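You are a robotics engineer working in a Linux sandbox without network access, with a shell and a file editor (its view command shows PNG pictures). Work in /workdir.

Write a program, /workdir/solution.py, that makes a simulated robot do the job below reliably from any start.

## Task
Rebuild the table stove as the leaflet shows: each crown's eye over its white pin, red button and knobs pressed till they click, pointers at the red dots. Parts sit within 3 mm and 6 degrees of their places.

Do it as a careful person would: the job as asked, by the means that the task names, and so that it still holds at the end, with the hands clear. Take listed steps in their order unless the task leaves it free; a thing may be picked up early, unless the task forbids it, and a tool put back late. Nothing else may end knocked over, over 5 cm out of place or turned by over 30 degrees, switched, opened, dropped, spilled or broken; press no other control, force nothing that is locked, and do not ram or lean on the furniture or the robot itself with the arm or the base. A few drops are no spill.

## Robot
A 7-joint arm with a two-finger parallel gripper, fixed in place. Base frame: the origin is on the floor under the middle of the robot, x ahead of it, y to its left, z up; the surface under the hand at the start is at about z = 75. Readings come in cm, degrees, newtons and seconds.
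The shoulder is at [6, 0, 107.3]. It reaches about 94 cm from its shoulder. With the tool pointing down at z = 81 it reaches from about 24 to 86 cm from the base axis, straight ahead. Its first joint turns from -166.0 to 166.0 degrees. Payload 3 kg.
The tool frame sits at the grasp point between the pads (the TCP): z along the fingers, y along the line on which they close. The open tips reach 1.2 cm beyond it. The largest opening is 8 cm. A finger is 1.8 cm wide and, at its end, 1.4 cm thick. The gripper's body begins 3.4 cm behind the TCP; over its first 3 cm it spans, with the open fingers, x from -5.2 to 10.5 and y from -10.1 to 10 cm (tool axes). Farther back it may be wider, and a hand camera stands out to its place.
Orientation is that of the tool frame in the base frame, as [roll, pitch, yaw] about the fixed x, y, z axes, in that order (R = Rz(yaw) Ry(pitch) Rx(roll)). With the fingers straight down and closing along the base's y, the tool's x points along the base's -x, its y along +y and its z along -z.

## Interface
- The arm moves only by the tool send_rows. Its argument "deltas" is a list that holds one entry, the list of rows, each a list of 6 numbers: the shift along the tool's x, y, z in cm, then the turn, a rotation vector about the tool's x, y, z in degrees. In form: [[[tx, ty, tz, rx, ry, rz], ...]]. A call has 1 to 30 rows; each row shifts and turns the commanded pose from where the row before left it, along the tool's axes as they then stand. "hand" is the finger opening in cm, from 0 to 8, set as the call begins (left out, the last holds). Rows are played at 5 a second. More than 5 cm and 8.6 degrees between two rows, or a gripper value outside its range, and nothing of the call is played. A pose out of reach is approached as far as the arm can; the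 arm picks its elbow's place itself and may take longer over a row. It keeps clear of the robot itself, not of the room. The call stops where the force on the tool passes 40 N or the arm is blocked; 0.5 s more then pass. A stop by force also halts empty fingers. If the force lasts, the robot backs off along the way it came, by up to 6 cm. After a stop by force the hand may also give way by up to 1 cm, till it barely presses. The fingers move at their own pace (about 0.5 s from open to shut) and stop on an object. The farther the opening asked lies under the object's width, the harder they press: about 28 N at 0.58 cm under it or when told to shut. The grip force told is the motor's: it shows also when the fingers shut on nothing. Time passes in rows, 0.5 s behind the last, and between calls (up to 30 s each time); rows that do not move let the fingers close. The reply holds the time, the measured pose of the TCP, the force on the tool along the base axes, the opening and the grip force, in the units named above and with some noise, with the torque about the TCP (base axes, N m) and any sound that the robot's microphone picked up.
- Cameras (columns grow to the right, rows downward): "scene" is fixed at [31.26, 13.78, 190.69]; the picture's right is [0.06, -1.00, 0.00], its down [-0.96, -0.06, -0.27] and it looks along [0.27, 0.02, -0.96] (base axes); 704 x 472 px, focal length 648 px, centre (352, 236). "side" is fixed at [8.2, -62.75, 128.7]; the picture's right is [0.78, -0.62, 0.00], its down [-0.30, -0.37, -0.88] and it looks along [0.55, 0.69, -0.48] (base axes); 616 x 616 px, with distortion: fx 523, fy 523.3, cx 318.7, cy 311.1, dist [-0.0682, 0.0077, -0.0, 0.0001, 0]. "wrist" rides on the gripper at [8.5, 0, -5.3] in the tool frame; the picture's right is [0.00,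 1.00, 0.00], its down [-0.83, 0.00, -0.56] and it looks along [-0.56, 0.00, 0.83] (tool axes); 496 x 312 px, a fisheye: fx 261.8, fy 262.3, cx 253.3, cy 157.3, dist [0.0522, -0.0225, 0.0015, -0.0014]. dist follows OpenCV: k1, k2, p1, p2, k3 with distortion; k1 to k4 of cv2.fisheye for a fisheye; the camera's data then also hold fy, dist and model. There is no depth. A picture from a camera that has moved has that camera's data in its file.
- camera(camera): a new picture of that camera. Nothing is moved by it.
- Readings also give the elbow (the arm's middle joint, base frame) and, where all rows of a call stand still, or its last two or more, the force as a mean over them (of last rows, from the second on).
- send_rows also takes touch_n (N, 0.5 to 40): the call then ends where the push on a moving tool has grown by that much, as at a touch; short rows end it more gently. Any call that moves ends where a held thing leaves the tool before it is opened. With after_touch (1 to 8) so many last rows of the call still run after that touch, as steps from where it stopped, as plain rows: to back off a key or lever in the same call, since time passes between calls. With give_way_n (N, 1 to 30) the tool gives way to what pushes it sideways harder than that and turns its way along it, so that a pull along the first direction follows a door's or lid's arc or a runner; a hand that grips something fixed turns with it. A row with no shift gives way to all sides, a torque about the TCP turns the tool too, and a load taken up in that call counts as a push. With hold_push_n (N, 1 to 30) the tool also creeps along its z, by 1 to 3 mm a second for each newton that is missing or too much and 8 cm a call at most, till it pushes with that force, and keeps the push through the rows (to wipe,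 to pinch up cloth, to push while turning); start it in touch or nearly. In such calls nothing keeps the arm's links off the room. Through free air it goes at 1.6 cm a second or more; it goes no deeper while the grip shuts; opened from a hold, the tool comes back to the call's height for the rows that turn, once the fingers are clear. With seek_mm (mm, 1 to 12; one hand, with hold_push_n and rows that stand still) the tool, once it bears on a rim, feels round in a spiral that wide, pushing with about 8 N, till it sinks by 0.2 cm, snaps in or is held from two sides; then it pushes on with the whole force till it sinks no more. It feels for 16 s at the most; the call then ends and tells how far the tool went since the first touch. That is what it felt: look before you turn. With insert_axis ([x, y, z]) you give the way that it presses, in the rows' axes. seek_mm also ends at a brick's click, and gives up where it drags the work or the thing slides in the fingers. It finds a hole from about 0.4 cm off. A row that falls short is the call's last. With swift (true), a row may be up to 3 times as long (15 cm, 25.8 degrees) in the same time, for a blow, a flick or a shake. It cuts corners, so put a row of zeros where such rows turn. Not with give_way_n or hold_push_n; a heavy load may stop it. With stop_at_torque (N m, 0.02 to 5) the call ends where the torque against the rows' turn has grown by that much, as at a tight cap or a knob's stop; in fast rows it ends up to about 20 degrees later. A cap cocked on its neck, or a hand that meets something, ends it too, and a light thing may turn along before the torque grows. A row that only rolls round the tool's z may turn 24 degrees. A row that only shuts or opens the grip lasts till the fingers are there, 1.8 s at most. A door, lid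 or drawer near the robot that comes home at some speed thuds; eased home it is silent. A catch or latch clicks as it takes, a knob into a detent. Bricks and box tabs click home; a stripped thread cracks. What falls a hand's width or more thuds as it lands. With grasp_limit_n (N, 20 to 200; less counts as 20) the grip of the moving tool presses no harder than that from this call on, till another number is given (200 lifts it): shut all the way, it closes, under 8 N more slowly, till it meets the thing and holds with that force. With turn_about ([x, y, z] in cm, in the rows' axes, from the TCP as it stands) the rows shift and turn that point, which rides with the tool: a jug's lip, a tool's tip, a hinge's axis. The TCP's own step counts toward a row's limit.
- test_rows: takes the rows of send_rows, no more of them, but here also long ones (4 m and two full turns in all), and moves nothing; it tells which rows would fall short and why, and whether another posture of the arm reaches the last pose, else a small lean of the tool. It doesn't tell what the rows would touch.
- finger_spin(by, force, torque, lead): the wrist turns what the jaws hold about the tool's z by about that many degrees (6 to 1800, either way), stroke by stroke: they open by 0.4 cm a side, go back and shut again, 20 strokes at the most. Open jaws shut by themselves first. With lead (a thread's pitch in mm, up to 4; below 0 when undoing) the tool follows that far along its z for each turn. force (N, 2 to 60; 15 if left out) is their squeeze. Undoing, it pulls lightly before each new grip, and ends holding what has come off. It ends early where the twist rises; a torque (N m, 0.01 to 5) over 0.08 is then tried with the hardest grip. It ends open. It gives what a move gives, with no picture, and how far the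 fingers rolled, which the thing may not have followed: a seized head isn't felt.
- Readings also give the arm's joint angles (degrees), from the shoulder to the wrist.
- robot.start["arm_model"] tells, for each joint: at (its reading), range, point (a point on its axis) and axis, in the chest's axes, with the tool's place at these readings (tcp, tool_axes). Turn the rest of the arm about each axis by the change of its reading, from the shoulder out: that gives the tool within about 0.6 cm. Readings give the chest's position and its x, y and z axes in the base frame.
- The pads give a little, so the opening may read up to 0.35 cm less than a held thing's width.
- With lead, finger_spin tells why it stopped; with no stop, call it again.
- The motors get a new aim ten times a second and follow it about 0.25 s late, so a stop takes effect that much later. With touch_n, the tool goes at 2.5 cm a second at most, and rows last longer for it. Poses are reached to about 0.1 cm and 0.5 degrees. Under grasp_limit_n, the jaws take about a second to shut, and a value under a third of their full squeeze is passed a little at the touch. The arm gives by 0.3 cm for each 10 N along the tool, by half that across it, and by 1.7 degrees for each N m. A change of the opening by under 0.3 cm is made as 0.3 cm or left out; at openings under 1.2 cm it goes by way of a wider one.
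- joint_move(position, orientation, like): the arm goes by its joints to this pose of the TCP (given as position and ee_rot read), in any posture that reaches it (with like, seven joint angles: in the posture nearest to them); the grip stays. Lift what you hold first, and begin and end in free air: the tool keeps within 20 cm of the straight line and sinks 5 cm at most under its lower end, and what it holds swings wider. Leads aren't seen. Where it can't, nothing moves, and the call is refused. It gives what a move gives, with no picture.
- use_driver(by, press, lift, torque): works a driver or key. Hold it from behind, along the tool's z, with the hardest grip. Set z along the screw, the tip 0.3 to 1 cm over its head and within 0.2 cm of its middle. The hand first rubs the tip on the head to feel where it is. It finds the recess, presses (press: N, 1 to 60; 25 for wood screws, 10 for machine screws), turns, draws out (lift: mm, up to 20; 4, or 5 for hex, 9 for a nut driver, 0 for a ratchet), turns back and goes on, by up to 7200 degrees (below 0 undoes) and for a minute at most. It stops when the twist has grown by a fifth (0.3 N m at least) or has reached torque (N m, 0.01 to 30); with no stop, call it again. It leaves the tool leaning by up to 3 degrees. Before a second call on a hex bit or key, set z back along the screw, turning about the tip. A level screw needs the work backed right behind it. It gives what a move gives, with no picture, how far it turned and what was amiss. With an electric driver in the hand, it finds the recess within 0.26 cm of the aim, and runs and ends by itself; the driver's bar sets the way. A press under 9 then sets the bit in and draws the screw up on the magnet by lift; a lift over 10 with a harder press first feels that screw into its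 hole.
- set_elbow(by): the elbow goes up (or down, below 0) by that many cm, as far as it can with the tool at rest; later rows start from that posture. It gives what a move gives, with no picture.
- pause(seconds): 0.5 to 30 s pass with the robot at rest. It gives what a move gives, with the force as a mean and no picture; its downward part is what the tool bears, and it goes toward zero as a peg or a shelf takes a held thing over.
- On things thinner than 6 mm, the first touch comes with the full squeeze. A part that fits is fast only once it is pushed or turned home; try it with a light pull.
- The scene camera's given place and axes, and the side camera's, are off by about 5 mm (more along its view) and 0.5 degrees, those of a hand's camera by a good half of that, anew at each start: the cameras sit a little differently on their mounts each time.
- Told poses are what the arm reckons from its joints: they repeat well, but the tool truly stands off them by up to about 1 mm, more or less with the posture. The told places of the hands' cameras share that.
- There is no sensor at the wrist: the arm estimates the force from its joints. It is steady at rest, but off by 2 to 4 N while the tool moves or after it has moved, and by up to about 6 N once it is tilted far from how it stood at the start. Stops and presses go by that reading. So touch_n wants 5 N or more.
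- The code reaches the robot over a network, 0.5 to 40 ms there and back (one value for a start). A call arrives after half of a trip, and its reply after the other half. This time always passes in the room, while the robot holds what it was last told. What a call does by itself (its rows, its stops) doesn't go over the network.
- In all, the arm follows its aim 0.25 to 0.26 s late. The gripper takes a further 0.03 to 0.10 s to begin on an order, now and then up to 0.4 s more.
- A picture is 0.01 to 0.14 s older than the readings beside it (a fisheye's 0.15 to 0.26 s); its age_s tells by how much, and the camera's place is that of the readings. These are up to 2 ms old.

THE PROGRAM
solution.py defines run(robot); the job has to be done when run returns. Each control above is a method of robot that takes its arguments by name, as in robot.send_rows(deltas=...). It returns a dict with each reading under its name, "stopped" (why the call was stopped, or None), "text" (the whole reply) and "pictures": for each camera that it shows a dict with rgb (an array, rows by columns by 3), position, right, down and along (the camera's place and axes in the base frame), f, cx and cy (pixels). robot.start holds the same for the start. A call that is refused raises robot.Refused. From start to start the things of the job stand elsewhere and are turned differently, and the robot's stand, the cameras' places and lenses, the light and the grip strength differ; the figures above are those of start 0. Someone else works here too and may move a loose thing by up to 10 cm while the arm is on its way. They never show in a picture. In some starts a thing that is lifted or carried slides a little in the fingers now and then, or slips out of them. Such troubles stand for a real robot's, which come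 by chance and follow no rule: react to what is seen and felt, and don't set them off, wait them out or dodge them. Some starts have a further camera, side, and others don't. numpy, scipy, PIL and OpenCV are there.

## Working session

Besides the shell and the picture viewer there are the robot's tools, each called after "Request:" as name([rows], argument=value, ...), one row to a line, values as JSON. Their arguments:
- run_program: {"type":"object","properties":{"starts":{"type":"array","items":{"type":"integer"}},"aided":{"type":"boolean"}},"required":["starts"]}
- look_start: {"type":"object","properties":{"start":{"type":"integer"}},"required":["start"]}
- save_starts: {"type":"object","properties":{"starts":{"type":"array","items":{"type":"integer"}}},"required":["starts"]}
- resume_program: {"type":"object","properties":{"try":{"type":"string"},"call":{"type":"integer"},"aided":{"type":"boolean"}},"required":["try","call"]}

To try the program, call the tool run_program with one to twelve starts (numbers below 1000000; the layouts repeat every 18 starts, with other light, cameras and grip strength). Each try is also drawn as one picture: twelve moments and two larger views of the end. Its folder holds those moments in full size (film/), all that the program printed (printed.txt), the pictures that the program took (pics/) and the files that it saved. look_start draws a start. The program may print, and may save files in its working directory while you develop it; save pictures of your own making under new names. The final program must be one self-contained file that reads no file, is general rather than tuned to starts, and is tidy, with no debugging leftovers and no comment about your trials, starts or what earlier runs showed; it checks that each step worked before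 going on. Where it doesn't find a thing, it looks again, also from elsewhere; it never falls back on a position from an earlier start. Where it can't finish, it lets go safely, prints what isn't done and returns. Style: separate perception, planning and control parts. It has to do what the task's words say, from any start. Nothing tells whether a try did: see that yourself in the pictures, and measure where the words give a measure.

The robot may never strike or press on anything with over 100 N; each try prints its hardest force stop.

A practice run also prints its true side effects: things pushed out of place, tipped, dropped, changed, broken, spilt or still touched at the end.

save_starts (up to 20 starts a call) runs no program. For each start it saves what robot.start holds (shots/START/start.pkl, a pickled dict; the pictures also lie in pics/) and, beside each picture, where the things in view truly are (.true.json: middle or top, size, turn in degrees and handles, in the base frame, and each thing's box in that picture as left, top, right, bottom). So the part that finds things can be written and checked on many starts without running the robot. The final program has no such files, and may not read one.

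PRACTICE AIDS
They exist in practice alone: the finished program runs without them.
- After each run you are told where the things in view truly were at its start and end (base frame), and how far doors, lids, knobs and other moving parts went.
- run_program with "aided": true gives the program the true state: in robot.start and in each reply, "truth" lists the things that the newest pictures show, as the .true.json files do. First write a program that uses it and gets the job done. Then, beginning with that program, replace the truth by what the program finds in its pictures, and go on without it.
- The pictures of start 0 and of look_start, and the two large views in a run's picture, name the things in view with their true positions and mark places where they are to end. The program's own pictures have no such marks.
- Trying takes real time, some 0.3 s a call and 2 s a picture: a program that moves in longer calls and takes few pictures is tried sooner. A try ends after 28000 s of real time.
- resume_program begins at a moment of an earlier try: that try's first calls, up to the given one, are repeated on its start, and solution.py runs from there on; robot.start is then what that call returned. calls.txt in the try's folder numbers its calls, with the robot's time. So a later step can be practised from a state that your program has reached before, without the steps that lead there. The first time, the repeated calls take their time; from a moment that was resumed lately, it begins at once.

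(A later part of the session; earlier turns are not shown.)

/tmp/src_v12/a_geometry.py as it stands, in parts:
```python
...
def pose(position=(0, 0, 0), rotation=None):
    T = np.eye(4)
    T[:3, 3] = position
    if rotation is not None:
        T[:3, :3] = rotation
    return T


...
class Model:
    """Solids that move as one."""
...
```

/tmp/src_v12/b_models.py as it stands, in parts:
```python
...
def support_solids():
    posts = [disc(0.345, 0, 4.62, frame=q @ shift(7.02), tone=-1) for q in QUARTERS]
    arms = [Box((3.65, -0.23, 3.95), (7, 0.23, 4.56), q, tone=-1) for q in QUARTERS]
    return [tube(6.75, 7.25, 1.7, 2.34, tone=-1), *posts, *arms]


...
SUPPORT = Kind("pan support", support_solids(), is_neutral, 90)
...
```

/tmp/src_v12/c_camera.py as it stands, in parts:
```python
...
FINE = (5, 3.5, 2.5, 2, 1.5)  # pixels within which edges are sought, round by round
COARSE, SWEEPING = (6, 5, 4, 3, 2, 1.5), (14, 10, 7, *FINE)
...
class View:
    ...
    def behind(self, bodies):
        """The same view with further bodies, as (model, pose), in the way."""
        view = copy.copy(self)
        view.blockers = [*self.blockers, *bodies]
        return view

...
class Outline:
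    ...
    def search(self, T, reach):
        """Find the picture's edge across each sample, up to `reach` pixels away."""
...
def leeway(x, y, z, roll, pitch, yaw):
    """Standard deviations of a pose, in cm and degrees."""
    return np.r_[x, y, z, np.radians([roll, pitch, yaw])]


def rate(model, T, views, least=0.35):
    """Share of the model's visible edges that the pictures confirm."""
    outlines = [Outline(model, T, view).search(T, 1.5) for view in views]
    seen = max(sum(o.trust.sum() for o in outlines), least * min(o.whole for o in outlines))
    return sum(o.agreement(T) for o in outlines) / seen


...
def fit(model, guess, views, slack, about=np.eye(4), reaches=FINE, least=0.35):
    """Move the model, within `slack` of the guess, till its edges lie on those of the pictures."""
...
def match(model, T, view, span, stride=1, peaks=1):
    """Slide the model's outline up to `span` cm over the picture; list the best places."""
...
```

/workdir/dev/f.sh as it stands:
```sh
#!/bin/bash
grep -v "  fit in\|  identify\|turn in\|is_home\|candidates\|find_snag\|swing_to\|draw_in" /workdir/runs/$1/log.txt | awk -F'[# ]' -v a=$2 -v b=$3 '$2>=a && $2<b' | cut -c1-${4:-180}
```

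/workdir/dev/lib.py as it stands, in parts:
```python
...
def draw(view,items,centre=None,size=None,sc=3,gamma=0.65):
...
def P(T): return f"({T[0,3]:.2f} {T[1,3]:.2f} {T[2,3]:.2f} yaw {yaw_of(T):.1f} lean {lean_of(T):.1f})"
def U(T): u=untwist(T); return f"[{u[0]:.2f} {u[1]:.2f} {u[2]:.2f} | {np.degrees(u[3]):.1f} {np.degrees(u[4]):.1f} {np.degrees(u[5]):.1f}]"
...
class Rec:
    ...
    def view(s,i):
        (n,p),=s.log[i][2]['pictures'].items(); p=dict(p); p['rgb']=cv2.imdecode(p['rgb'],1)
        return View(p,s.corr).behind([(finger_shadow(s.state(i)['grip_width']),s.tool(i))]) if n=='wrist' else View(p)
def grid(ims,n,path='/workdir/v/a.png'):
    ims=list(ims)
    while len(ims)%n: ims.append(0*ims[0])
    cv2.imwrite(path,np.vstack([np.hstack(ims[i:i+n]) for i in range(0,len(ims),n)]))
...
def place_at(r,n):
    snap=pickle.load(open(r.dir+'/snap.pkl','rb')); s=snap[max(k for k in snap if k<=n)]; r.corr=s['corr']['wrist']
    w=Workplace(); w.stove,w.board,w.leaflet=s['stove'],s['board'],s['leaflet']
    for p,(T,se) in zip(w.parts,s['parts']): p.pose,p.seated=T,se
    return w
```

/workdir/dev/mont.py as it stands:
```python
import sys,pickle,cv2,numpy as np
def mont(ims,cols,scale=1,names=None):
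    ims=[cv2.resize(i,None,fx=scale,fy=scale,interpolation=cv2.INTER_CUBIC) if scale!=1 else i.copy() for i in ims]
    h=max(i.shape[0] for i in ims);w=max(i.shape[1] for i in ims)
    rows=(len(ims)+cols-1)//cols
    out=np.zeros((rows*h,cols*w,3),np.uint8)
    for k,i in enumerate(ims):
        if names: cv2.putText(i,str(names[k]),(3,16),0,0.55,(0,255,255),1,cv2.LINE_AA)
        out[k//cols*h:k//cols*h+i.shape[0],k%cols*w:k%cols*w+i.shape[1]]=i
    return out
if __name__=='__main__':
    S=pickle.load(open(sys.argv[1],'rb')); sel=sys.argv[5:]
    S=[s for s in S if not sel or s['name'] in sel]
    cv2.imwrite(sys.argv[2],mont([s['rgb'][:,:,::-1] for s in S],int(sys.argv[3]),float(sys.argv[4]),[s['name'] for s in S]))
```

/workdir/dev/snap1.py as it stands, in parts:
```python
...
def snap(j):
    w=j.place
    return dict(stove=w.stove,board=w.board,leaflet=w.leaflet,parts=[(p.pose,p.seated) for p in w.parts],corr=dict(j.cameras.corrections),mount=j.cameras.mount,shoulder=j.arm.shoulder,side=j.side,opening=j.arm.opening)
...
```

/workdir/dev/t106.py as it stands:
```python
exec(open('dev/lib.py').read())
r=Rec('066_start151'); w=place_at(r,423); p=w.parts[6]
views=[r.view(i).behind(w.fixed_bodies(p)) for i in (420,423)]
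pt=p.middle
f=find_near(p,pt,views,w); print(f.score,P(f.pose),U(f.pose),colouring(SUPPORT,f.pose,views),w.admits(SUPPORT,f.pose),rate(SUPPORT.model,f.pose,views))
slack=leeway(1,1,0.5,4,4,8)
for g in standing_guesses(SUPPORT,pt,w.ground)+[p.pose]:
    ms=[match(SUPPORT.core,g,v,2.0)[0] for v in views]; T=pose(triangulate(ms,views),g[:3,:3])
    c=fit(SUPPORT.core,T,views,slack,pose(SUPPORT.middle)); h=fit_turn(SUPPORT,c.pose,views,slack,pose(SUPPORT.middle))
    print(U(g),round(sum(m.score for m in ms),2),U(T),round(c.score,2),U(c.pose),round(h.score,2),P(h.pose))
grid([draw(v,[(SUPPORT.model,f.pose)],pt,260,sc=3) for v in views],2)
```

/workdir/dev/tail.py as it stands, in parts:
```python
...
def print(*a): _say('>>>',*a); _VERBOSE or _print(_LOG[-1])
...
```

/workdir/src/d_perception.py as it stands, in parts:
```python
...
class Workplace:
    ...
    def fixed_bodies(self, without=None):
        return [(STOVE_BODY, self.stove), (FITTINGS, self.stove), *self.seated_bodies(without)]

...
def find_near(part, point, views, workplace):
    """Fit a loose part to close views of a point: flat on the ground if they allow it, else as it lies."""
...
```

```bash
cd /workdir; export OMP_NUM_THREADS=1 OPENBLAS_NUM_THREADS=1; cat dev/lib.py; cat dev/tail.py; time python dev/t106.py; cat dev/t101.py
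```

```text
import glob,pickle,sys,os,time
sys.path.insert(0,'/workdir/dev')
from mont import mont
for f in sorted(glob.glob('/workdir/src/*.py')): exec(compile(open(f).read(),f,'exec'))
def load(run): return {s['name']:s for s in pickle.load(open(glob.glob(f'/workdir/runs/{run}*/shots.pkl')[0],'rb'))}
def draw(view,items,centre=None,size=None,sc=3,gamma=0.65):
    im=(255*(view.rgb[:,:,::-1]/255.)**gamma).astype(np.uint8)
    o=np.zeros(2)
    if centre is not None:
        c=view.project(np.array(centre,float)); o=np.round(c-size/2)
        im=cv2.warpAffine(im,np.float32([[1,0,-o[0]],[0,1,-o[1]]]),(size,size))
    im=cv2.resize(im,None,fx=sc,fy=sc,interpolation=cv2.INTER_CUBIC)
    for m,T in items:
        ol=Outline(m,T,view,3.0)
        if not len(ol.points): continue
        ol.search(T,2.0); ms=ol.misses(T)
        for p,me,d in zip(ol.pixels(T),ol.merit,ms):
            col=(0,255,0) if me>0.4 and abs(d)<0.7 else (0,0,255)
            q=((p-o+0.5)*sc-0.5)*8
            cv2.circle(im,(int(q[0]),int(q[1])),6,col,-1,cv2.LINE_AA,3)
    return im
def rect(view,T,half,res):
    hx,hy=(half,half) if np.isscalar(half) else half
    X,Y=np.meshgrid(np.arange(-hx,hx,res),np.arange(hy,-hy,-res))
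    return np.clip(sample(view.rgb,view.project(carry(T,np.stack([X,Y,0*X],-1))))[:,:,::-1],0,255).astype(np.uint8)
import json
def st(i): return pickle.load(open(f'/workdir/shots/{i}/start.pkl','rb'))
def truth(i):
    d={}
    for f in glob.glob(f'/workdir/shots/{i}/pics/*.true.json'):
        for t in json.load(open(f))['things']: d[(t['name'],tuple(t['centre']))]=t
    return list(d.values())
def tool_of(p): return pose(p['tcp'],Rotation.from_euler('xyz',p['ee_rot'],degrees=True).as_matrix())
def P(T): return f"({T[0,3]:.2f} {T[1,3]:.2f} {T[2,3]:.2f} yaw {yaw_of(T):.1f} lean {lean_of(T):.1f})"
def U(T): u=untwist(T); return f"[{u[0]:.2f} {u[1]:.2f} {u[2]:.2f} | {np.degrees(u[3]):.1f} {np.degrees(u[4]):.1f} {np.degrees(u[5]):.1f}]"
def place_of(i):
    d=pickle.load(open('/workdir/dev/places.pkl','rb'))[i]; w=Workplace(); w.stove,w.board,w.leaflet=d['stove'],d['board'],d['leaflet']
    for p,T in zip(w.parts,d['parts']): p.pose=T
    return w
def desc(sh,T):
    p=Posture(sh,T); l,h=lean_and_heading(T); return f"head {h:.0f} lean {np.degrees(np.linalg.norm(l)):.0f} reach {p.reach:.1f} bend {p.bend:.0f} swiv {p.swivel:.0f} roll {p.roll:.0f}"
import re
class Rec:
    def __init__(s,run):
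        s.dir=glob.glob(f'/workdir/runs/{run}*')[0]; s.log=pickle.load(open(s.dir+'/rec.pkl','rb')); s.txt=open(s.dir+'/log.txt').read()
        m=re.findall(r'corr \[(.*?)\]',s.txt); u=np.array(m[-1].replace('|','').split(),float) if m else np.zeros(6); s.corr=twist(np.r_[u[:3],np.radians(u[3:])])
    def state(s,i):
        while 'position' not in s.log[i][2]: i-=1
        return s.log[i][2]
    def tool(s,i): r=s.state(i); return pose(r['position'],Rotation.from_euler('xyz',r['ee_rot'],degrees=True).as_matrix())
    def pics(s,a,b): return [i for i in range(a,min(b+1,len(s.log))) if s.log[i][0]=='camera']
    def view(s,i):
        (n,p),=s.log[i][2]['pictures'].items(); p=dict(p); p['rgb']=cv2.imdecode(p['rgb'],1)
        return View(p,s.corr).behind([(finger_shadow(s.state(i)['grip_width']),s.tool(i))]) if n=='wrist' else View(p)
def grid(ims,n,path='/workdir/v/a.png'):
    ims=list(ims)
    while len(ims)%n: ims.append(0*ims[0])
    cv2.imwrite(path,np.vstack([np.hstack(ims[i:i+n]) for i in range(0,len(ims),n)]))
class Replay:
    class Refused(Exception): pass
    class End(Exception): pass
    def __init__(s,run,upto=10**9):
        s.rec=Rec(run); s.i=0; s.upto=upto; s.start=s._dec(s.rec.log[0][2])
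    def _dec(s,o):
        o=dict(o)
        if 'pictures' in o: o['pictures']={n:{**p,'rgb':cv2.imdecode(p['rgb'],1)} for n,p in o['pictures'].items()}
        return o
    def __getattr__(s,n):
        def call(**k):
            s.i+=1
            if s.i>s.upto or s.rec.log[s.i][0]!=n: raise Replay.End(f'{s.i} {n}')
            return s._dec(s.rec.log[s.i][2])
        return call
def place_at(r,n):
    snap=pickle.load(open(r.dir+'/snap.pkl','rb')); s=snap[max(k for k in snap if k<=n)]; r.corr=s['corr']['wrist']
    w=Workplace(); w.stove,w.board,w.leaflet=s['stove'],s['board'],s['leaflet']
    for p,(T,se) in zip(w.parts,s['parts']): p.pose,p.seated=T,se
    return w
# ---- development only ----
import pickle, time, sys, traceback
def _P(T): return None if T is None else f"({T[0,3]:.2f} {T[1,3]:.2f} {T[2,3]:.2f} yaw {yaw_of(T):.1f} lean {lean_of(T):.1f})"
def _U(T): u=untwist(T); return f"[{u[0]:.2f} {u[1]:.2f} {u[2]:.2f} | {np.degrees(u[3]):.1f} {np.degrees(u[4]):.1f} {np.degrees(u[5]):.1f}]"
class _Rec:
    def __init__(s,r): s.r=r; s.start=r.start; s.Refused=r.Refused; s.log=[('start',None,r.start)]; s.last=r.start
    def __getattr__(s,n):
        def call(**k):
            out=getattr(s.r,n)(**k); s.log.append((n,k,out))
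            if n!='camera':
                s.last=out
                if out.get('stopped') or out.get('heard') or 'short' in out.get('text',''): _say('   !',str(out.get('stopped'))[:60],out.get('heard'),out['position'],out['force'],out['grip_width'], 'SHORT' if 'short' in out['text'] else '')
            return out
        return call
_R=[None]; _LOG=[]
def _say(*a):
    line=f"#{len(_R[0].log)-1} t{_R[0].last['clock']:.0f} "+' '.join(map(str,a)); _LOG.append(line)
    if _VERBOSE: _print(line)
_VERBOSE=False; _print=print
def print(*a): _say('>>>',*a); _VERBOSE or _print(_LOG[-1])
def _wrap(owner,name,fmt):
    f=getattr(owner,name) if owner else globals()[name]
    def g(*a,**k):
        r=f(*a,**k)
        try: _say(name,fmt(r,*a))
        except Exception as e: _say(name,'fmt',repr(e))
        return r
    if owner: setattr(owner,name,g)
    else: globals()[name]=g
def _desc(T):
    p=Posture(np.array([6,0,107.3]),T); l,h=lean_and_heading(T); return f"head {h:.0f} lean {np.degrees(np.linalg.norm(l)):.0f} reach {p.reach:.1f} bend {p.bend:.0f} roll {p.roll:.0f}"
_wrap(None,'calibrate',lambda r,v,s:f"{len(v)} views stove {_P(r[0])} corr {_U(r[1])} rates {[round(float(rate(FITTINGS,r[0],[x])),2) for x in v]}")
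_wrap(Workplace,'take_stock',lambda r,w,*a:'; '.join(f"{p.name} {_P(p.pose)}" for p in w.parts if not p.seated))
_wrap(Job,'examine',lambda r,j,p,pt:f"{p.name} at {np.round(pt,1)} -> {r} {_P(p.pose)}")
_wrap(None,'find_in_hand',lambda r,k,tool,hold,v:f"score {r.score:.2f} change {_U(inverse(hold)@inverse(r.pose)@tool)} width {_R[0].last['grip_width']}")
_wrap(None,'plan_grasp',lambda r,room,p,*a:f"{p.name} "+(f"cost {r.grasp.cost:.1f} {_U(r.grasp.take@DOWN)} {_desc(r.source@r.grasp.take)}" if r else 'NONE'))
_wrap(None,'plan_set_down',lambda r,room,k,g,s:f"{_P(r)} {_desc(r@g.hold)}")
_wrap(Workplace,'candidates',lambda r,w,p,v:f"{p.name} {[np.round(x,1).tolist() for x in r]}")
_wrap(Job,'insert',lambda r,j,p:f"{p.name} {r} left {_U(inverse(j.over_seat(p,0))@j.arm.pose)} {_desc(j.arm.pose)} j7 {j.arm.roll}")
_wrap(Job,'sits_well',lambda r,j,p,v,l:f"{p.name} {r} {len(v)}v {_U(inverse(j.place.stove@p.seat)@p.pose)} sight {share_in_sight(p.kind.model,p.pose,[x.behind(j.place.bodies(p)) for x in v]):.2f}")
_wrap(Arm,'draw_in',lambda r,a,b:f"{b:.0f} {a.state['joint angles']}")
_wrap(Job,'advance',lambda r,j,p:f"==== {p.name} {p.seated}")
_wrap(Job,'inspect',lambda r,j:f"==== {[p.name for p in j.place.parts if not p.seated]}")
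_wrap(None,'find_stove',lambda r,*a:f"{r.score:.2f} {_P(r.pose)}")
_fit0=fit; _id0=identify; _ft0=fit_turn
def fit(*a,**k):
    r=_fit0(*a,**k); c=sys._getframe(1).f_code.co_name
    if c in('find_near','track_stove','track_board','survey'): _say('  fit in',c,f"score {r.score:.2f} change {_U(inverse(a[1]@(a[4] if len(a)>4 else np.eye(4)))@r.pose@(a[4] if len(a)>4 else np.eye(4)))}")
    return r
def fit_turn(*a,**k):
    r=_ft0(*a,**k); c=sys._getframe(1).f_code.co_name
    if c in('refit','sits_well') and a[0].marks: _say('  turn in',c,f"score {r.score:.2f} marks {marks_seen(a[0],r.pose,a[2]):.2f} change {_U(inverse(a[1])@r.pose)}")
    return r
_rf0=refit
def refit(*a,**k):
    r=_rf0(*a,**k)
    if sys._getframe(1).f_code.co_name=='approach': _say('  refit',f"score {r.score:.2f} marks {marks_seen(a[0],r.pose,a[2]):.2f} change {_U(inverse(a[1])@r.pose)}")
    return r
def identify(*a,**k):
    r=_id0(*a,**k)
    if sys._getframe(1).f_code.co_name=='find_near': _say('  identify',f"{len(a[2])} views score {r.score:.2f} marks {marks_seen(a[0],r.pose,a[2]):.2f} {_P(r.pose)}")
    return r
_SNAP={}
def _snap(j):
    w=j.place
    return dict(stove=w.stove,board=w.board,leaflet=w.leaflet,parts=[(p.pose,p.seated) for p in w.parts],corr=dict(j.cameras.corrections),mount=j.cameras.mount,shoulder=j.arm.shoulder,side=j.side,opening=j.arm.opening)
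_adv0=Job.advance
def _adv(j,p):
    _SNAP[len(_R[0].log)-1]=_snap(j); return _adv0(j,p)
Job.advance=_adv
_wrap(Job,'is_home',lambda r,j,p:f"{p.name} {r}")
_wrap(Job,'look_at_cloth',lambda r,j,p:f"{np.round(r.mean(0),1)} area {len(r)/4:.0f} home {j.tangle and np.round(j.tangle.home,1)}")
_wrap(Job,'gauge_heap',lambda r,j,c:f"{np.round(r.mean(0),1)} outline {np.round(c.mean(0),1)} volume {len(r)/8:.0f}")
_wrap(None,'plan_cloth_pickup',lambda r,*a:r is not None and f"{_P(r)} {_desc(r)}")
_wrap(None,'hole_seen',lambda r,T,v:f"{r:.2f} {_P(T)} {len(v)}v")
_wrap(None,'plan_pinch',lambda r,*a:f"{_P(r)} {_desc(r)}")
_wrap(None,'plan_cloth_release',lambda r,*a:r is not None and f"{_P(r)} {_desc(r)}")
_wrap(None,'rake_stroke',lambda r,*a:f"{_P(r[0])} -> {_P(r[-1])}")
_wrap(None,'plan_pull',lambda r,*a:f"{len(r)} {_P(r[0])} {_desc(r[0])} -> {_P(r[-1])} {_desc(r[-1])}")
_wrap(None,'find_table_edge',lambda r,v,g:f"{r.score:.2f} {_P(r.pose)} {_U(inverse(g)@r.pose)}")
_wrap(None,'swing_to_trail',lambda r,*a:f'{r:.0f}')
_wrap(Arm,'pinch_up',lambda r,a:f'{a.state["position"]} {a.state["force"]} width {a.width}')
_wrap(None,'find_snag',lambda r,s,c:f'{np.round(r-s,1)}')
_tug0=Arm.tug
def _tug(a,*poses):
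    n=len(_R[0].log); _tug0(a,*poses)
    _say('   tug',a.width,' '.join(f"{o['position'][0]:.1f}:{-o['force'][0]:.0f}"+('!' if o['stopped'] else '') for _,_,o in _R[0].log[n-1:]))
Arm.tug=_tug
_run=run
def run(robot):
    _R[0]=_Rec(robot); t0=time.process_time()
    try: _run(_R[0])
    except Exception: _print(traceback.format_exc())
    finally:
        _say('cpu',round(time.process_time()-t0))
        open('log.txt','w').write('\n'.join(_LOG)+'\n')
        for n,k,o in _R[0].log:
            for p in o.get('pictures',{}).values(): p['rgb']=cv2.imencode('.png',np.asarray(p['rgb'],np.uint8))[1]
        pickle.dump(_R[0].log,open('rec.pkl','wb')); pickle.dump(_SNAP,open('snap.pkl','wb'))
0.2961599703028291 (28.19 52.42 74.92 yaw 2.1 lean 11.0) [28.19 52.42 74.92 | -3.1 -10.5 2.1] 1.0 1.0 0.2961599703028291
[26.89 52.30 75.00 | 0.0 0.0 0.0] 0.8 [28.33 52.99 73.66 | 0.0 0.0 0.0] 0.33 [28.39 53.14 73.78 | 2.3 -4.4 -0.1] 0.24 (28.39 53.14 73.75 yaw -1.6 lean 5.2)
[26.89 52.51 75.01 | 6.0 0.0 0.0] 0.76 [28.40 53.01 73.43 | 6.0 0.0 0.0] 0.33 [28.45 53.10 73.72 | 3.8 -4.7 -0.5] 0.24 (28.43 53.15 73.72 yaw -2.1 lean 5.8)
[26.70 52.40 75.01 | 3.0 5.2 0.0] 0.69 [28.75 53.00 73.65 | 3.0 5.2 0.0] 0.26 [28.67 53.02 73.82 | 3.6 -0.0 -0.3] 0.23 (28.55 53.05 73.76 yaw -2.2 lean 4.2)
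[26.70 52.19 75.01 | -3.0 5.2 -0.0] 0.69 [28.39 52.78 73.71 | -3.0 5.2 -0.0] 0.24 [28.33 52.95 73.96 | -2.3 0.4 0.1] 0.33 (28.14 52.89 74.20 yaw 4.0 lean 8.2)
[26.89 52.09 75.01 | -6.0 0.0 -0.0] 0.76 [28.39 53.14 73.67 | -6.0 0.0 -0.0] 0.26 [28.26 53.10 73.89 | -1.8 -3.0 0.2] 0.33 (28.13 52.89 74.20 yaw 3.9 lean 8.2)
[27.07 52.19 75.01 | -3.0 -5.2 0.0] 0.88 [28.17 52.53 74.53 | -3.0 -5.2 0.0] 0.37 [28.23 52.43 74.87 | -2.3 -8.9 -0.1] 0.3 (28.19 52.42 74.92 yaw 2.1 lean 11.0)
[27.07 52.40 75.01 | 3.0 -5.2 -0.0] 0.91 [28.31 52.93 73.94 | 3.0 -5.2 -0.0] 0.33 [28.30 52.87 74.09 | 1.0 -4.3 -0.4] 0.32 (28.14 52.85 74.19 yaw 3.5 lean 8.2)
[26.89 52.72 75.04 | 12.0 0.0 0.0] 0.66 [28.38 53.06 73.31 | 12.0 0.0 0.0] 0.3 [28.47 53.15 73.42 | 7.5 -3.5 -0.7] 0.25 (28.49 53.11 73.65 yaw -3.9 lean 6.9)
[26.59 52.60 75.04 | 8.5 8.5 -0.0] 0.6 [28.30 52.90 74.17 | 8.5 8.5 -0.0] 0.23 [28.53 52.88 73.90 | 4.9 1.7 -0.4] 0.21 (28.52 52.98 73.85 yaw -2.6 lean 3.7)
[26.47 52.30 75.04 | 0.0 12.0 -0.0] 0.62 [27.78 53.53 73.05 | 0.0 12.0 -0.0] 0.2 [28.02 53.38 72.84 | 1.4 8.2 -0.2] 0.2 (27.96 53.27 72.87 yaw 1.3 lean 7.6)
[26.59 52.00 75.04 | -8.5 8.5 -0.0] 0.62 [28.42 52.64 73.94 | -8.5 8.5 -0.0] 0.2 [28.38 52.90 74.03 | -6.1 5.5 -0.0] 0.19 (28.45 52.94 74.14 yaw -0.6 lean 5.4)
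[26.89 51.88 75.04 | -12.0 0.0 -0.0] 0.7 [28.37 52.58 74.41 | -12.0 0.0 -0.0] 0.23 [28.39 52.65 74.81 | -9.1 -3.8 0.3] 0.2 (28.32 52.66 74.88 yaw 0.2 lean 9.9)
[27.18 52.00 75.04 | -8.5 -8.5 -0.0] 0.86 [28.23 52.68 74.80 | -8.5 -8.5 -0.0] 0.34 [28.29 52.62 74.92 | -5.2 -8.3 0.2] 0.3 (28.17 52.45 74.87 yaw 2.2 lean 11.0)
[27.31 52.30 75.04 | -0.0 -12.0 0.0] 0.83 [28.29 52.87 74.70 | -0.0 -12.0 0.0] 0.37 [28.23 52.44 74.88 | -2.5 -9.0 -0.5] 0.3 (28.20 52.42 74.93 yaw 2.0 lean 10.9)
[27.18 52.60 75.04 | 8.5 -8.5 -0.0] 0.82 [28.24 53.06 74.40 | 8.5 -8.5 -0.0] 0.31 [28.30 52.91 73.98 | 2.2 -3.7 -0.3] 0.24 (28.28 52.88 74.02 yaw -1.1 lean 4.4)
[27.51 52.30 74.50 | -13.9 -14.1 88.8] 0.83 [28.17 52.80 74.84 | -13.9 -14.1 88.8] 0.35 [28.15 52.49 74.86 | -11.0 -7.1 88.8] 0.33 (28.12 52.55 74.74 yaw 91.3 lean 11.8)
exec(open('dev/lib.py').read())
out=[]
runs=sorted(d for d in os.listdir('runs') if os.path.exists(f'runs/{d}/snap.pkl') and os.path.exists(f'runs/{d}/rec.pkl'))
for run in runs[int(sys.argv[1])::2]:
    txt=open(f'runs/{run}/log.txt').read()
    ms=re.findall(r'#(\d+) t\d+ examine red button at \[(.*?)\] -> True \((.*?) yaw .*? lean (.*?)\)',txt)
    if not ms: continue
    try:
        r=Rec(run); snap=pickle.load(open(r.dir+'/snap.pkl','rb'))
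    except Exception as e: print(run,e); continue
    for n,pt,pos,lean in ms[:4]:
        n=int(n); s=snap[max(k for k in snap if k<=n)]
        r.corr=s['corr']['wrist']
        w=Workplace(); w.stove,w.board,w.leaflet=s['stove'],s['board'],s['leaflet']
        for p,(T,se) in zip(w.parts,s['parts']): p.pose,p.seated=T,se
        b=w.parts[-1]; ids=r.pics(max(1,n-12),n)[-2:]
        views=[r.view(i).behind(w.fixed_bodies(b)) for i in ids]
        pt=np.array(pt.split(),float)
        f=find_near(b,pt,views,w)
        print(run,n,ids,round(f.score,2),P(f.pose),flush=True)
        out.append((run,n,ids,f.pose,r.corr))
pickle.dump(out,open(f'/tmp/buttons{sys.argv[1]}.pkl','wb'))
real	0m17.628s
user	0m17.504s
sys	0m0.083s
```

```bash
cd /workdir; dev/f.sh 066_start151 380 480 200
```

```text
#382 t568    ! stopped in row 21: the force on the tool changed by as much  None [41.37, 57.24, 76.42] [-1.8, 0.8, 0.7] 7.0 
#384 t576 pinch_up [41.47, 57.31, 76.4] [-1.9, 0.0, 8.1] width 0.36
#384 t576 plan_pull 10 (37.87 56.90 77.90 yaw 0.0 lean 180.0) head -119 lean 0 reach 57.1 bend 36 roll -180 -> (61.13 59.51 80.94 yaw -132.8 lean 168.0) head -133 lean 12 reach 68.7 bend 43 roll -180
#413 t620    tug 0.32 37.8:3 38.6:2 39.4:3 40.1:3 40.8:2 41.5:3 42.3:3 43.0:1 43.8:4 44.6:3 45.2:2 46.0:4 46.7:3 47.5:4 48.1:5 48.9:6 49.7:7 50.3:8 50.9:11 51.9:13 52.4:15 53.1:19 54.0:22 55.0:17 55.4
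#416 t629 advance ==== left pan support False
#423 t639 examine left pan support at [26.9 52.3 76.4] -> False (27.51 52.30 74.50 yaw 89.5 lean 17.9)
#426 t652 take_stock left pan support (75.38 -28.25 75.82 yaw 8.7 lean 6.8); right pan support None; left knob (72.25 14.11 76.20 yaw 75.3 lean 0.1); right knob (49.74 -12.57 76.20 yaw 177.3 lean 0.2)
#432 t671 examine left pan support at [ 75.4 -28.5  77.8] -> True (75.33 -28.20 75.73 yaw 8.8 lean 7.2)
#439 t684 look_at_cloth [45.6 57.  76.7] area 382 home [89.7 53.  78.3]
#444 t688 gauge_heap [44.7 56.3 78.1] outline [45.6 57.  76.7] volume 1233
#444 t688 plan_cloth_pickup (44.68 56.27 78.20 yaw 0.0 lean 180.0) head -125 lean 0 reach 60.1 bend 40 roll -180
#444 t688 plan_cloth_release (77.05 52.30 79.50 yaw -143.6 lean 141.0) head -144 lean 39 reach 70.5 bend 14 roll -180
#448 t702    ! stopped in row 24: the force on the tool changed by as much  None [44.82, 56.44, 76.9] [-1.5, 3.3, 2.2] 6.96 
#450 t711 pinch_up [44.51, 56.51, 76.66] [-8.4, 3.7, 7.7] width 0.46
#455 t724 advance ==== left pan support False
#464 t742 examine left pan support at [ 75.4 -28.4  77.7] -> True (75.32 -28.19 75.73 yaw 8.8 lean 7.2)
#470 t752 look_at_cloth [83.3 51.6 76.7] area 227 home [89.7 53.  78.3]
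#475 t756 gauge_heap [80.2 52.4 80.4] outline [83.3 51.6 76.7] volume 1232
#475 t756 plan_cloth_pickup (76.92 50.04 78.20 yaw -144.8 lean 150.0) head -145 lean 30 reach 70.6 bend 25 roll -180
#475 t756 plan_cloth_release False
#475 t756 rake_stroke (64.91 51.34 77.09 yaw 3.8 lean 7.0) -> (80.98 52.40 75.89 yaw 3.8 lean 7.0)
#475 t756 plan_grasp left pan support cost 2.4 [4.75 4.75 4.17 | -42.1 -17.4 -129.5] head -38 lean 31 reach 64.6 bend 19 roll 19
```

View /workdir/v/a.png

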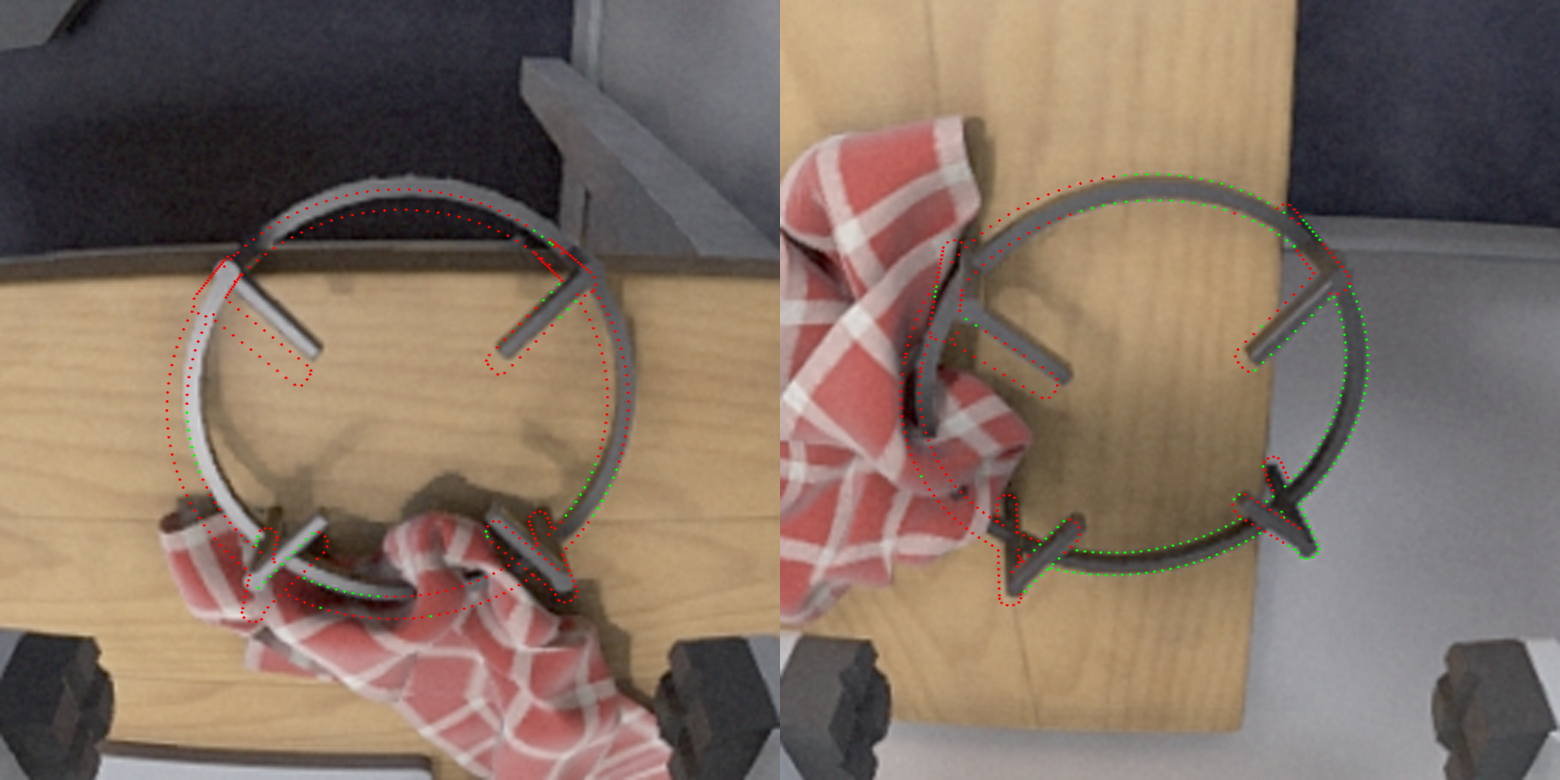

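```bash
cd /workdir; grep -n "^#4[0-2][0-9] " runs/066_start151*/log.txt | cut -c1-220; grep "^#3[5-8][0-9] " runs/066_start151*/log.txt | cut -c1-220
```

```text
175:#413 t620    tug 0.32 37.8:3 38.6:2 39.4:3 40.1:3 40.8:2 41.5:3 42.3:3 43.0:1 43.8:4 44.6:3 45.2:2 46.0:4 46.7:3 47.5:4 48.1:5 48.9:6 49.7:7 50.3:8 50.9:11 51.9:13 52.4:15 53.1:19 54.0:22 55.0:17 55.4:23 56.1:26 58.2
176:#416 t629 advance ==== left pan support False
177:#423 t639   fit in track_board score 0.82 change [0.11 -0.04 0.00 | 0.0 0.0 -0.1]
178:#423 t639   identify 2 views score 0.30 marks 0.21 (28.19 52.42 74.92 yaw 2.1 lean 11.0)
179:#423 t639   fit in find_near score 0.16 change [0.00 -0.04 -0.04 | -0.3 -0.4 0.0]
180:#423 t639   identify 2 views score 0.32 marks 0.25 (28.13 52.89 74.20 yaw 3.9 lean 8.2)
181:#423 t639 examine left pan support at [26.9 52.3 76.4] -> False (27.51 52.30 74.50 yaw 89.5 lean 17.9)
182:#426 t652   fit in survey score 0.72 change [-0.00 0.02 -0.01 | -0.0 -0.0 -0.0]
183:#426 t652 take_stock left pan support (75.38 -28.25 75.82 yaw 8.7 lean 6.8); right pan support None; left knob (72.25 14.11 76.20 yaw 75.3 lean 0.1); right knob (49.74 -12.57 76.20 yaw 177.3 lean 0.2); red button (47
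184:#426 t652 candidates left pan support [[75.4, -28.5, 77.8]]
#356 t522 find_in_hand score 0.61 change [-0.02 0.04 -0.04 | 0.1 0.5 0.2] width 0.68
#361 t533    ! stopped in row 15: the force on the tool changed by as much  None [21.95, 56.73, 77.81] [-0.6, 1.3, 2.0] 0.68 
#364 t537 advance ==== left pan support False
#372 t546   fit in track_board score 0.84 change [-0.07 0.05 -0.00 | -0.0 0.0 0.0]
#372 t546   identify 2 views score 0.53 marks 0.46 (27.51 52.30 74.50 yaw 89.5 lean 17.9)
#372 t546   fit in find_near score 0.12 change [-0.01 0.25 0.10 | -0.0 -0.2 0.4]
#372 t546   identify 2 views score 0.53 marks 0.46 (27.51 52.30 74.52 yaw -0.5 lean 17.9)
#372 t546 examine left pan support at [27.  52.1 76.8] -> True (27.51 52.30 74.50 yaw 89.5 lean 17.9)
#372 t546 is_home left pan support False
#378 t557 look_at_cloth [34.1 57.6 76.7] area 288 home [89.7 53.  78.3]
#378 t557 find_snag [6. 4. 0.]
#378 t557 swing_to_trail -34
#378 t557 plan_pinch (41.31 57.15 77.00 yaw 90.0 lean 180.0) head -0 lean 0 reach 59.2 bend 37 roll 58
#382 t568    ! stopped in row 21: the force on the tool changed by as much  None [41.37, 57.24, 76.42] [-1.8, 0.8, 0.7] 7.0 
#384 t576 pinch_up [41.47, 57.31, 76.4] [-1.9, 0.0, 8.1] width 0.36
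#384 t576 plan_pull 10 (37.87 56.90 77.90 yaw 0.0 lean 180.0) head -119 lean 0 reach 57.1 bend 36 roll -180 -> (61.13 59.51 80.94 yaw -132.8 lean 168.0) head -133 lean 12 reach 68.7 bend 43 roll -180
```

```bash
cd /workdir; export OMP_NUM_THREADS=1 OPENBLAS_NUM_THREADS=1; cat > dev/t107.py <<'E'
exec(open('dev/lib.py').read())
r=Rec('066_start151'); w=place_at(r,423); p=w.parts[6]
views=[r.view(i).behind(w.fixed_bodies(p)) for i in (420,423)]
pt=p.middle
f=find_near(p,pt,views,w)
slack=leeway(1,1,0.5,4,4,8); about=pose(SUPPORT.middle)
sol=support_solids()
for s in sol: s.tone=0
M0=Model(sol)
best=None
for name,M in(('tone',SUPPORT.model),('none',M0)):
  for g in (f.pose,p.pose):
    for reaches in (FINE,COARSE,SWEEPING):
        t=time.time(); h=fit(M,g,views,slack,about,reaches); print(name,len(reaches),round(h.score,2),round(rate(SUPPORT.model,h.pose,views),2),P(h.pose),U(h.pose),round(time.time()-t,2))
        if best is None or h.score>best.score: best=h
grid([draw(v,[(M0,best.pose)],pt,260,sc=3) for v in views],2)
E
python dev/t107.py
```

```text
tone 5 0.31 0.31 (28.15 52.48 74.84 yaw 2.0 lean 11.5) [28.15 52.48 74.84 | -2.9 -11.1 2.0] 0.09
tone 6 0.31 0.31 (28.14 52.49 74.83 yaw 1.9 lean 11.6) [28.14 52.49 74.83 | -2.8 -11.2 1.9] 0.11
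tone 8 0.33 0.33 (28.12 52.56 74.72 yaw 1.4 lean 11.7) [28.12 52.56 74.72 | -2.2 -11.5 1.4] 0.16
tone 5 0.2 0.2 (27.76 52.63 74.38 yaw 90.4 lean 18.1) [27.76 52.63 74.38 | -13.0 -15.3 89.6] 0.09
tone 6 0.21 0.21 (27.77 52.67 74.37 yaw 90.0 lean 17.1) [27.77 52.67 74.37 | -12.6 -14.1 89.2] 0.11
tone 8 0.51 0.51 (28.00 52.84 74.21 yaw 90.1 lean 11.1) [28.00 52.84 74.21 | -8.8 -8.7 89.8] 0.16
none 5 0.36 0.31 (28.14 52.49 74.84 yaw 1.9 lean 11.5) [28.14 52.49 74.84 | -2.9 -11.1 1.9] 0.09
none 6 0.36 0.31 (28.13 52.49 74.83 yaw 2.0 lean 11.6) [28.13 52.49 74.83 | -2.9 -11.2 2.0] 0.11
none 8 0.69 0.51 (28.01 52.85 74.20 yaw 0.1 lean 11.1) [28.01 52.85 74.20 | 0.0 -11.1 0.1] 0.15
none 5 0.24 0.17 (27.65 52.51 74.53 yaw 89.4 lean 17.8) [27.65 52.51 74.53 | -13.8 -14.1 88.6] 0.09
none 6 0.33 0.25 (27.78 52.76 74.15 yaw 89.7 lean 16.6) [27.78 52.76 74.15 | -10.8 -14.9 89.0] 0.11
none 8 0.69 0.5 (28.01 52.85 74.19 yaw 90.0 lean 11.1) [28.01 52.85 74.19 | -8.7 -8.8 89.7] 0.15
```

```bash
cd /workdir; cat > dev/t108.py <<'E'
import re,glob,os
rows=[]
for d in sorted(glob.glob('runs/*')):
    if not os.path.exists(d+'/snap.pkl') or not os.path.exists(d+'/log.txt') or not os.path.exists(d+'/rec.pkl'): continue
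    if int(os.path.basename(d)[:3])<50: continue
    L=open(d+'/log.txt').read().split('\n')
    for i,l in enumerate(L):
        m=re.match(r'#(\d+) t\d+ examine (.*?) at \[(.*?)\] -> (\w+)',l)
        if m:
            sc=[float(re.search(r'score (\S+)',x).group(1)) for x in L[max(0,i-5):i] if x.startswith('#'+m.group(1)+' ') and 'identify' in x]
            if sc: rows.append((os.path.basename(d),m.group(1),m.group(2),m.group(4),max(sc)))
import collections
by=collections.defaultdict(list)
for r in rows: by[r[2].replace('left ','').replace('right ','')].append(r)
for k,v in by.items():
    import numpy as np
    s=np.array([x[4] for x in v if x[3]=='True']); print(k,len(v),'true',len(s),np.round(np.percentile(s,[0,2,10,50]),2),'false',[(x[0][:12],x[1],x[4]) for x in v if x[3]=='False'][:40])
print([(x[0],x[1],x[4]) for x in by['pan support'] if x[3]=='True' and x[4]<0.56])
E
python dev/t108.py
```

```text
pan support 392 true 355 [0.43 0.47 0.53 0.67] false [('051_start7', '147', 0.06), ('052_start7', '177', 0.13), ('053_start25', '521', 0.07), ('054_start25', '409', 0.06), ('055_start25', '363', 0.08), ('055_start25', '483', 0.22), ('055_start25', '543', 0.06), ('055_start25', '555', 0.32), ('055_start25', '715', 0.12), ('055_start25', '746', 0.13), ('055_start25', '758', 0.09), ('055_start25', '777', 0.05), ('055_start25', '783', 0.08), ('055_start25', '792', 0.11), ('055_start25', '813', 0.09), ('055_start25', '819', 0.07), ('055_start25', '831', 0.07), ('055_start25', '837', 0.1), ('055_start25', '852', 0.08), ('055_start25', '872', 0.12), ('055_start25', '910', 0.08), ('055_start25', '927', 0.03), ('055_start25', '933', 0.07), ('055_start25', '955', 0.07), ('055_start25', '961', 0.08), ('055_start25', '978', 0.11), ('055_start25', '984', 0.14), ('055_start25', '996',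 0.08), ('055_start25', '1016', 0.2), ('055_start25', '1042', 0.07), ('055_start25', '1057', 0.08), ('060_start79', '109', 0.19), ('061_start97', '421', 0.28), ('062_start38', '209', 0.06), ('063_start115', '423', 0.16), ('064_start125', '244', 0.1), ('066_start151', '423', 0.32)]
drip ring 129 true 127 [0.52 0.63 0.67 0.73] false [('065_start133', '43', 0.13), ('066_start151', '797', 0.17)]
large crown 93 true 72 [0.5  0.51 0.54 0.68] false [('061_start38', '347', 0.11), ('061_start38', '355', 0.29), ('061_start38', '393', 0.07), ('061_start38', '421', 0.05), ('061_start38', '442', 0.15), ('061_start38', '457', 0.0), ('061_start38', '503', 0.12), ('061_start38', '519', 0.0), ('061_start38', '551', 0.06), ('061_start38', '572', 0.15), ('061_start38', '585', 0.0), ('061_start38', '630', 0.16), ('061_start38', '646', 0.0), ('061_start38', '678', 0.07), ('061_start38', '699', 0.11), ('061_start38', '713', 0.0), ('062_start38', '11', 0.07), ('062_start38', '39', 0.05), ('062_start38', '60', 0.1), ('062_start38', '75', 0.0), ('063_start108', '105', 0.25)]
small crown 71 true 67 [0.56 0.58 0.64 0.73] false [('054_start24', '161', 0.31), ('054_start24', '195', 0.0), ('064_start123', '153', 0.05), ('065_start131', '157', 0.23)]
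large lid 69 true 66 [0.43 0.45 0.52 0.64] false [('054_start21', '169', 0.44), ('063_start108', '200', 0.24), ('063_start115', '183', 0.24)]
small lid 62 true 62 [0.62 0.68 0.8  0.89] false []
knob 136 true 132 [0.59 0.62 0.69 0.73] false [('055_start61', '622', 0.21), ('061_start69', '334', 0.29), ('065_start127', '393', 0.2), ('066_start145', '336', 0.22)]
red button 69 true 67 [0.53 0.61 0.65 0.75] false [('065_start127', '666', 0.0), ('065_start127', '763', 0.1)]
[('050_start7', '49', 0.5), ('050_start7', '75', 0.49), ('050_start7', '100', 0.47), ('050_start7', '134', 0.53), ('051_start7', '48', 0.52), ('051_start7', '90', 0.48), ('051_start7', '117', 0.53), ('052_start7', '49', 0.51), ('052_start7', '92', 0.47), ('052_start7', '135', 0.55), ('053_start19', '355', 0.45), ('053_start19', '397', 0.51), ('053_start19', '438', 0.53), ('053_start20', '372', 0.48), ('053_start25', '312', 0.55), ('053_start25', '356', 0.55), ('054_start25', '239', 0.55), ('054_start25', '320', 0.48), ('055_start25', '321', 0.54), ('055_start25', '409', 0.54), ('055_start25', '442', 0.53), ('055_start25', '495', 0.49), ('055_start43', '241', 0.55), ('055_start43', '313', 0.53), ('055_start43', '357', 0.51), ('055_start61', '285', 0.55), ('055_start61', '319', 0.52), ('055_start61', '370', 0.53), ('055_start79', '281', 0.51), ('055_start79', '313', 0.54), ('055_start79', '356', 0.54), ('056_start25', '17', 0.49), ('056_start25', '68', 0.53), ('057_start25', '17', 0.47), ('057_start25', '78', 0.5), ('057_start25', '120', 0.55), ('058_start43', '8', 0.53), ('058_start43', '64', 0.46), ('058_start43', '120', 0.44), ('058_start43', '153', 0.54), ('058_start43', '198', 0.51), ('059_start61', '8', 0.53), ('059_start61', '64', 0.43), ('060_start79', '8', 0.55), ('060_start79', '62', 0.53), ('061_start25',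 '312', 0.54), ('061_start37', '357', 0.47), ('061_start37', '379', 0.48), ('061_start37', '421', 0.53), ('061_start51', '379', 0.53), ('061_start55', '360', 0.48), ('061_start55', '406', 0.51), ('061_start56', '379', 0.53), ('061_start69', '424', 0.53), ('061_start97', '312', 0.54), ('061_start97', '379', 0.52), ('062_start38', '333', 0.46), ('063_start109', '355', 0.44), ('063_start109', '428', 0.55), ('063_start110', '412', 0.49), ('063_start115', '336', 0.51), ('063_start115', '381', 0.55), ('064_start123', '401', 0.53), ('064_start123', '423', 0.54), ('065_start127', '452', 0.44), ('065_start128', '384', 0.53), ('065_start133', '336', 0.52), ('065_start133', '389', 0.53), ('066_start145', '427', 0.47), ('066_start145', '469', 0.54), ('066_start146', '471', 0.48), ('066_start151', '372', 0.53), ('066_start159', '443', 0.55), ('066_start159', '465', 0.55)]
```

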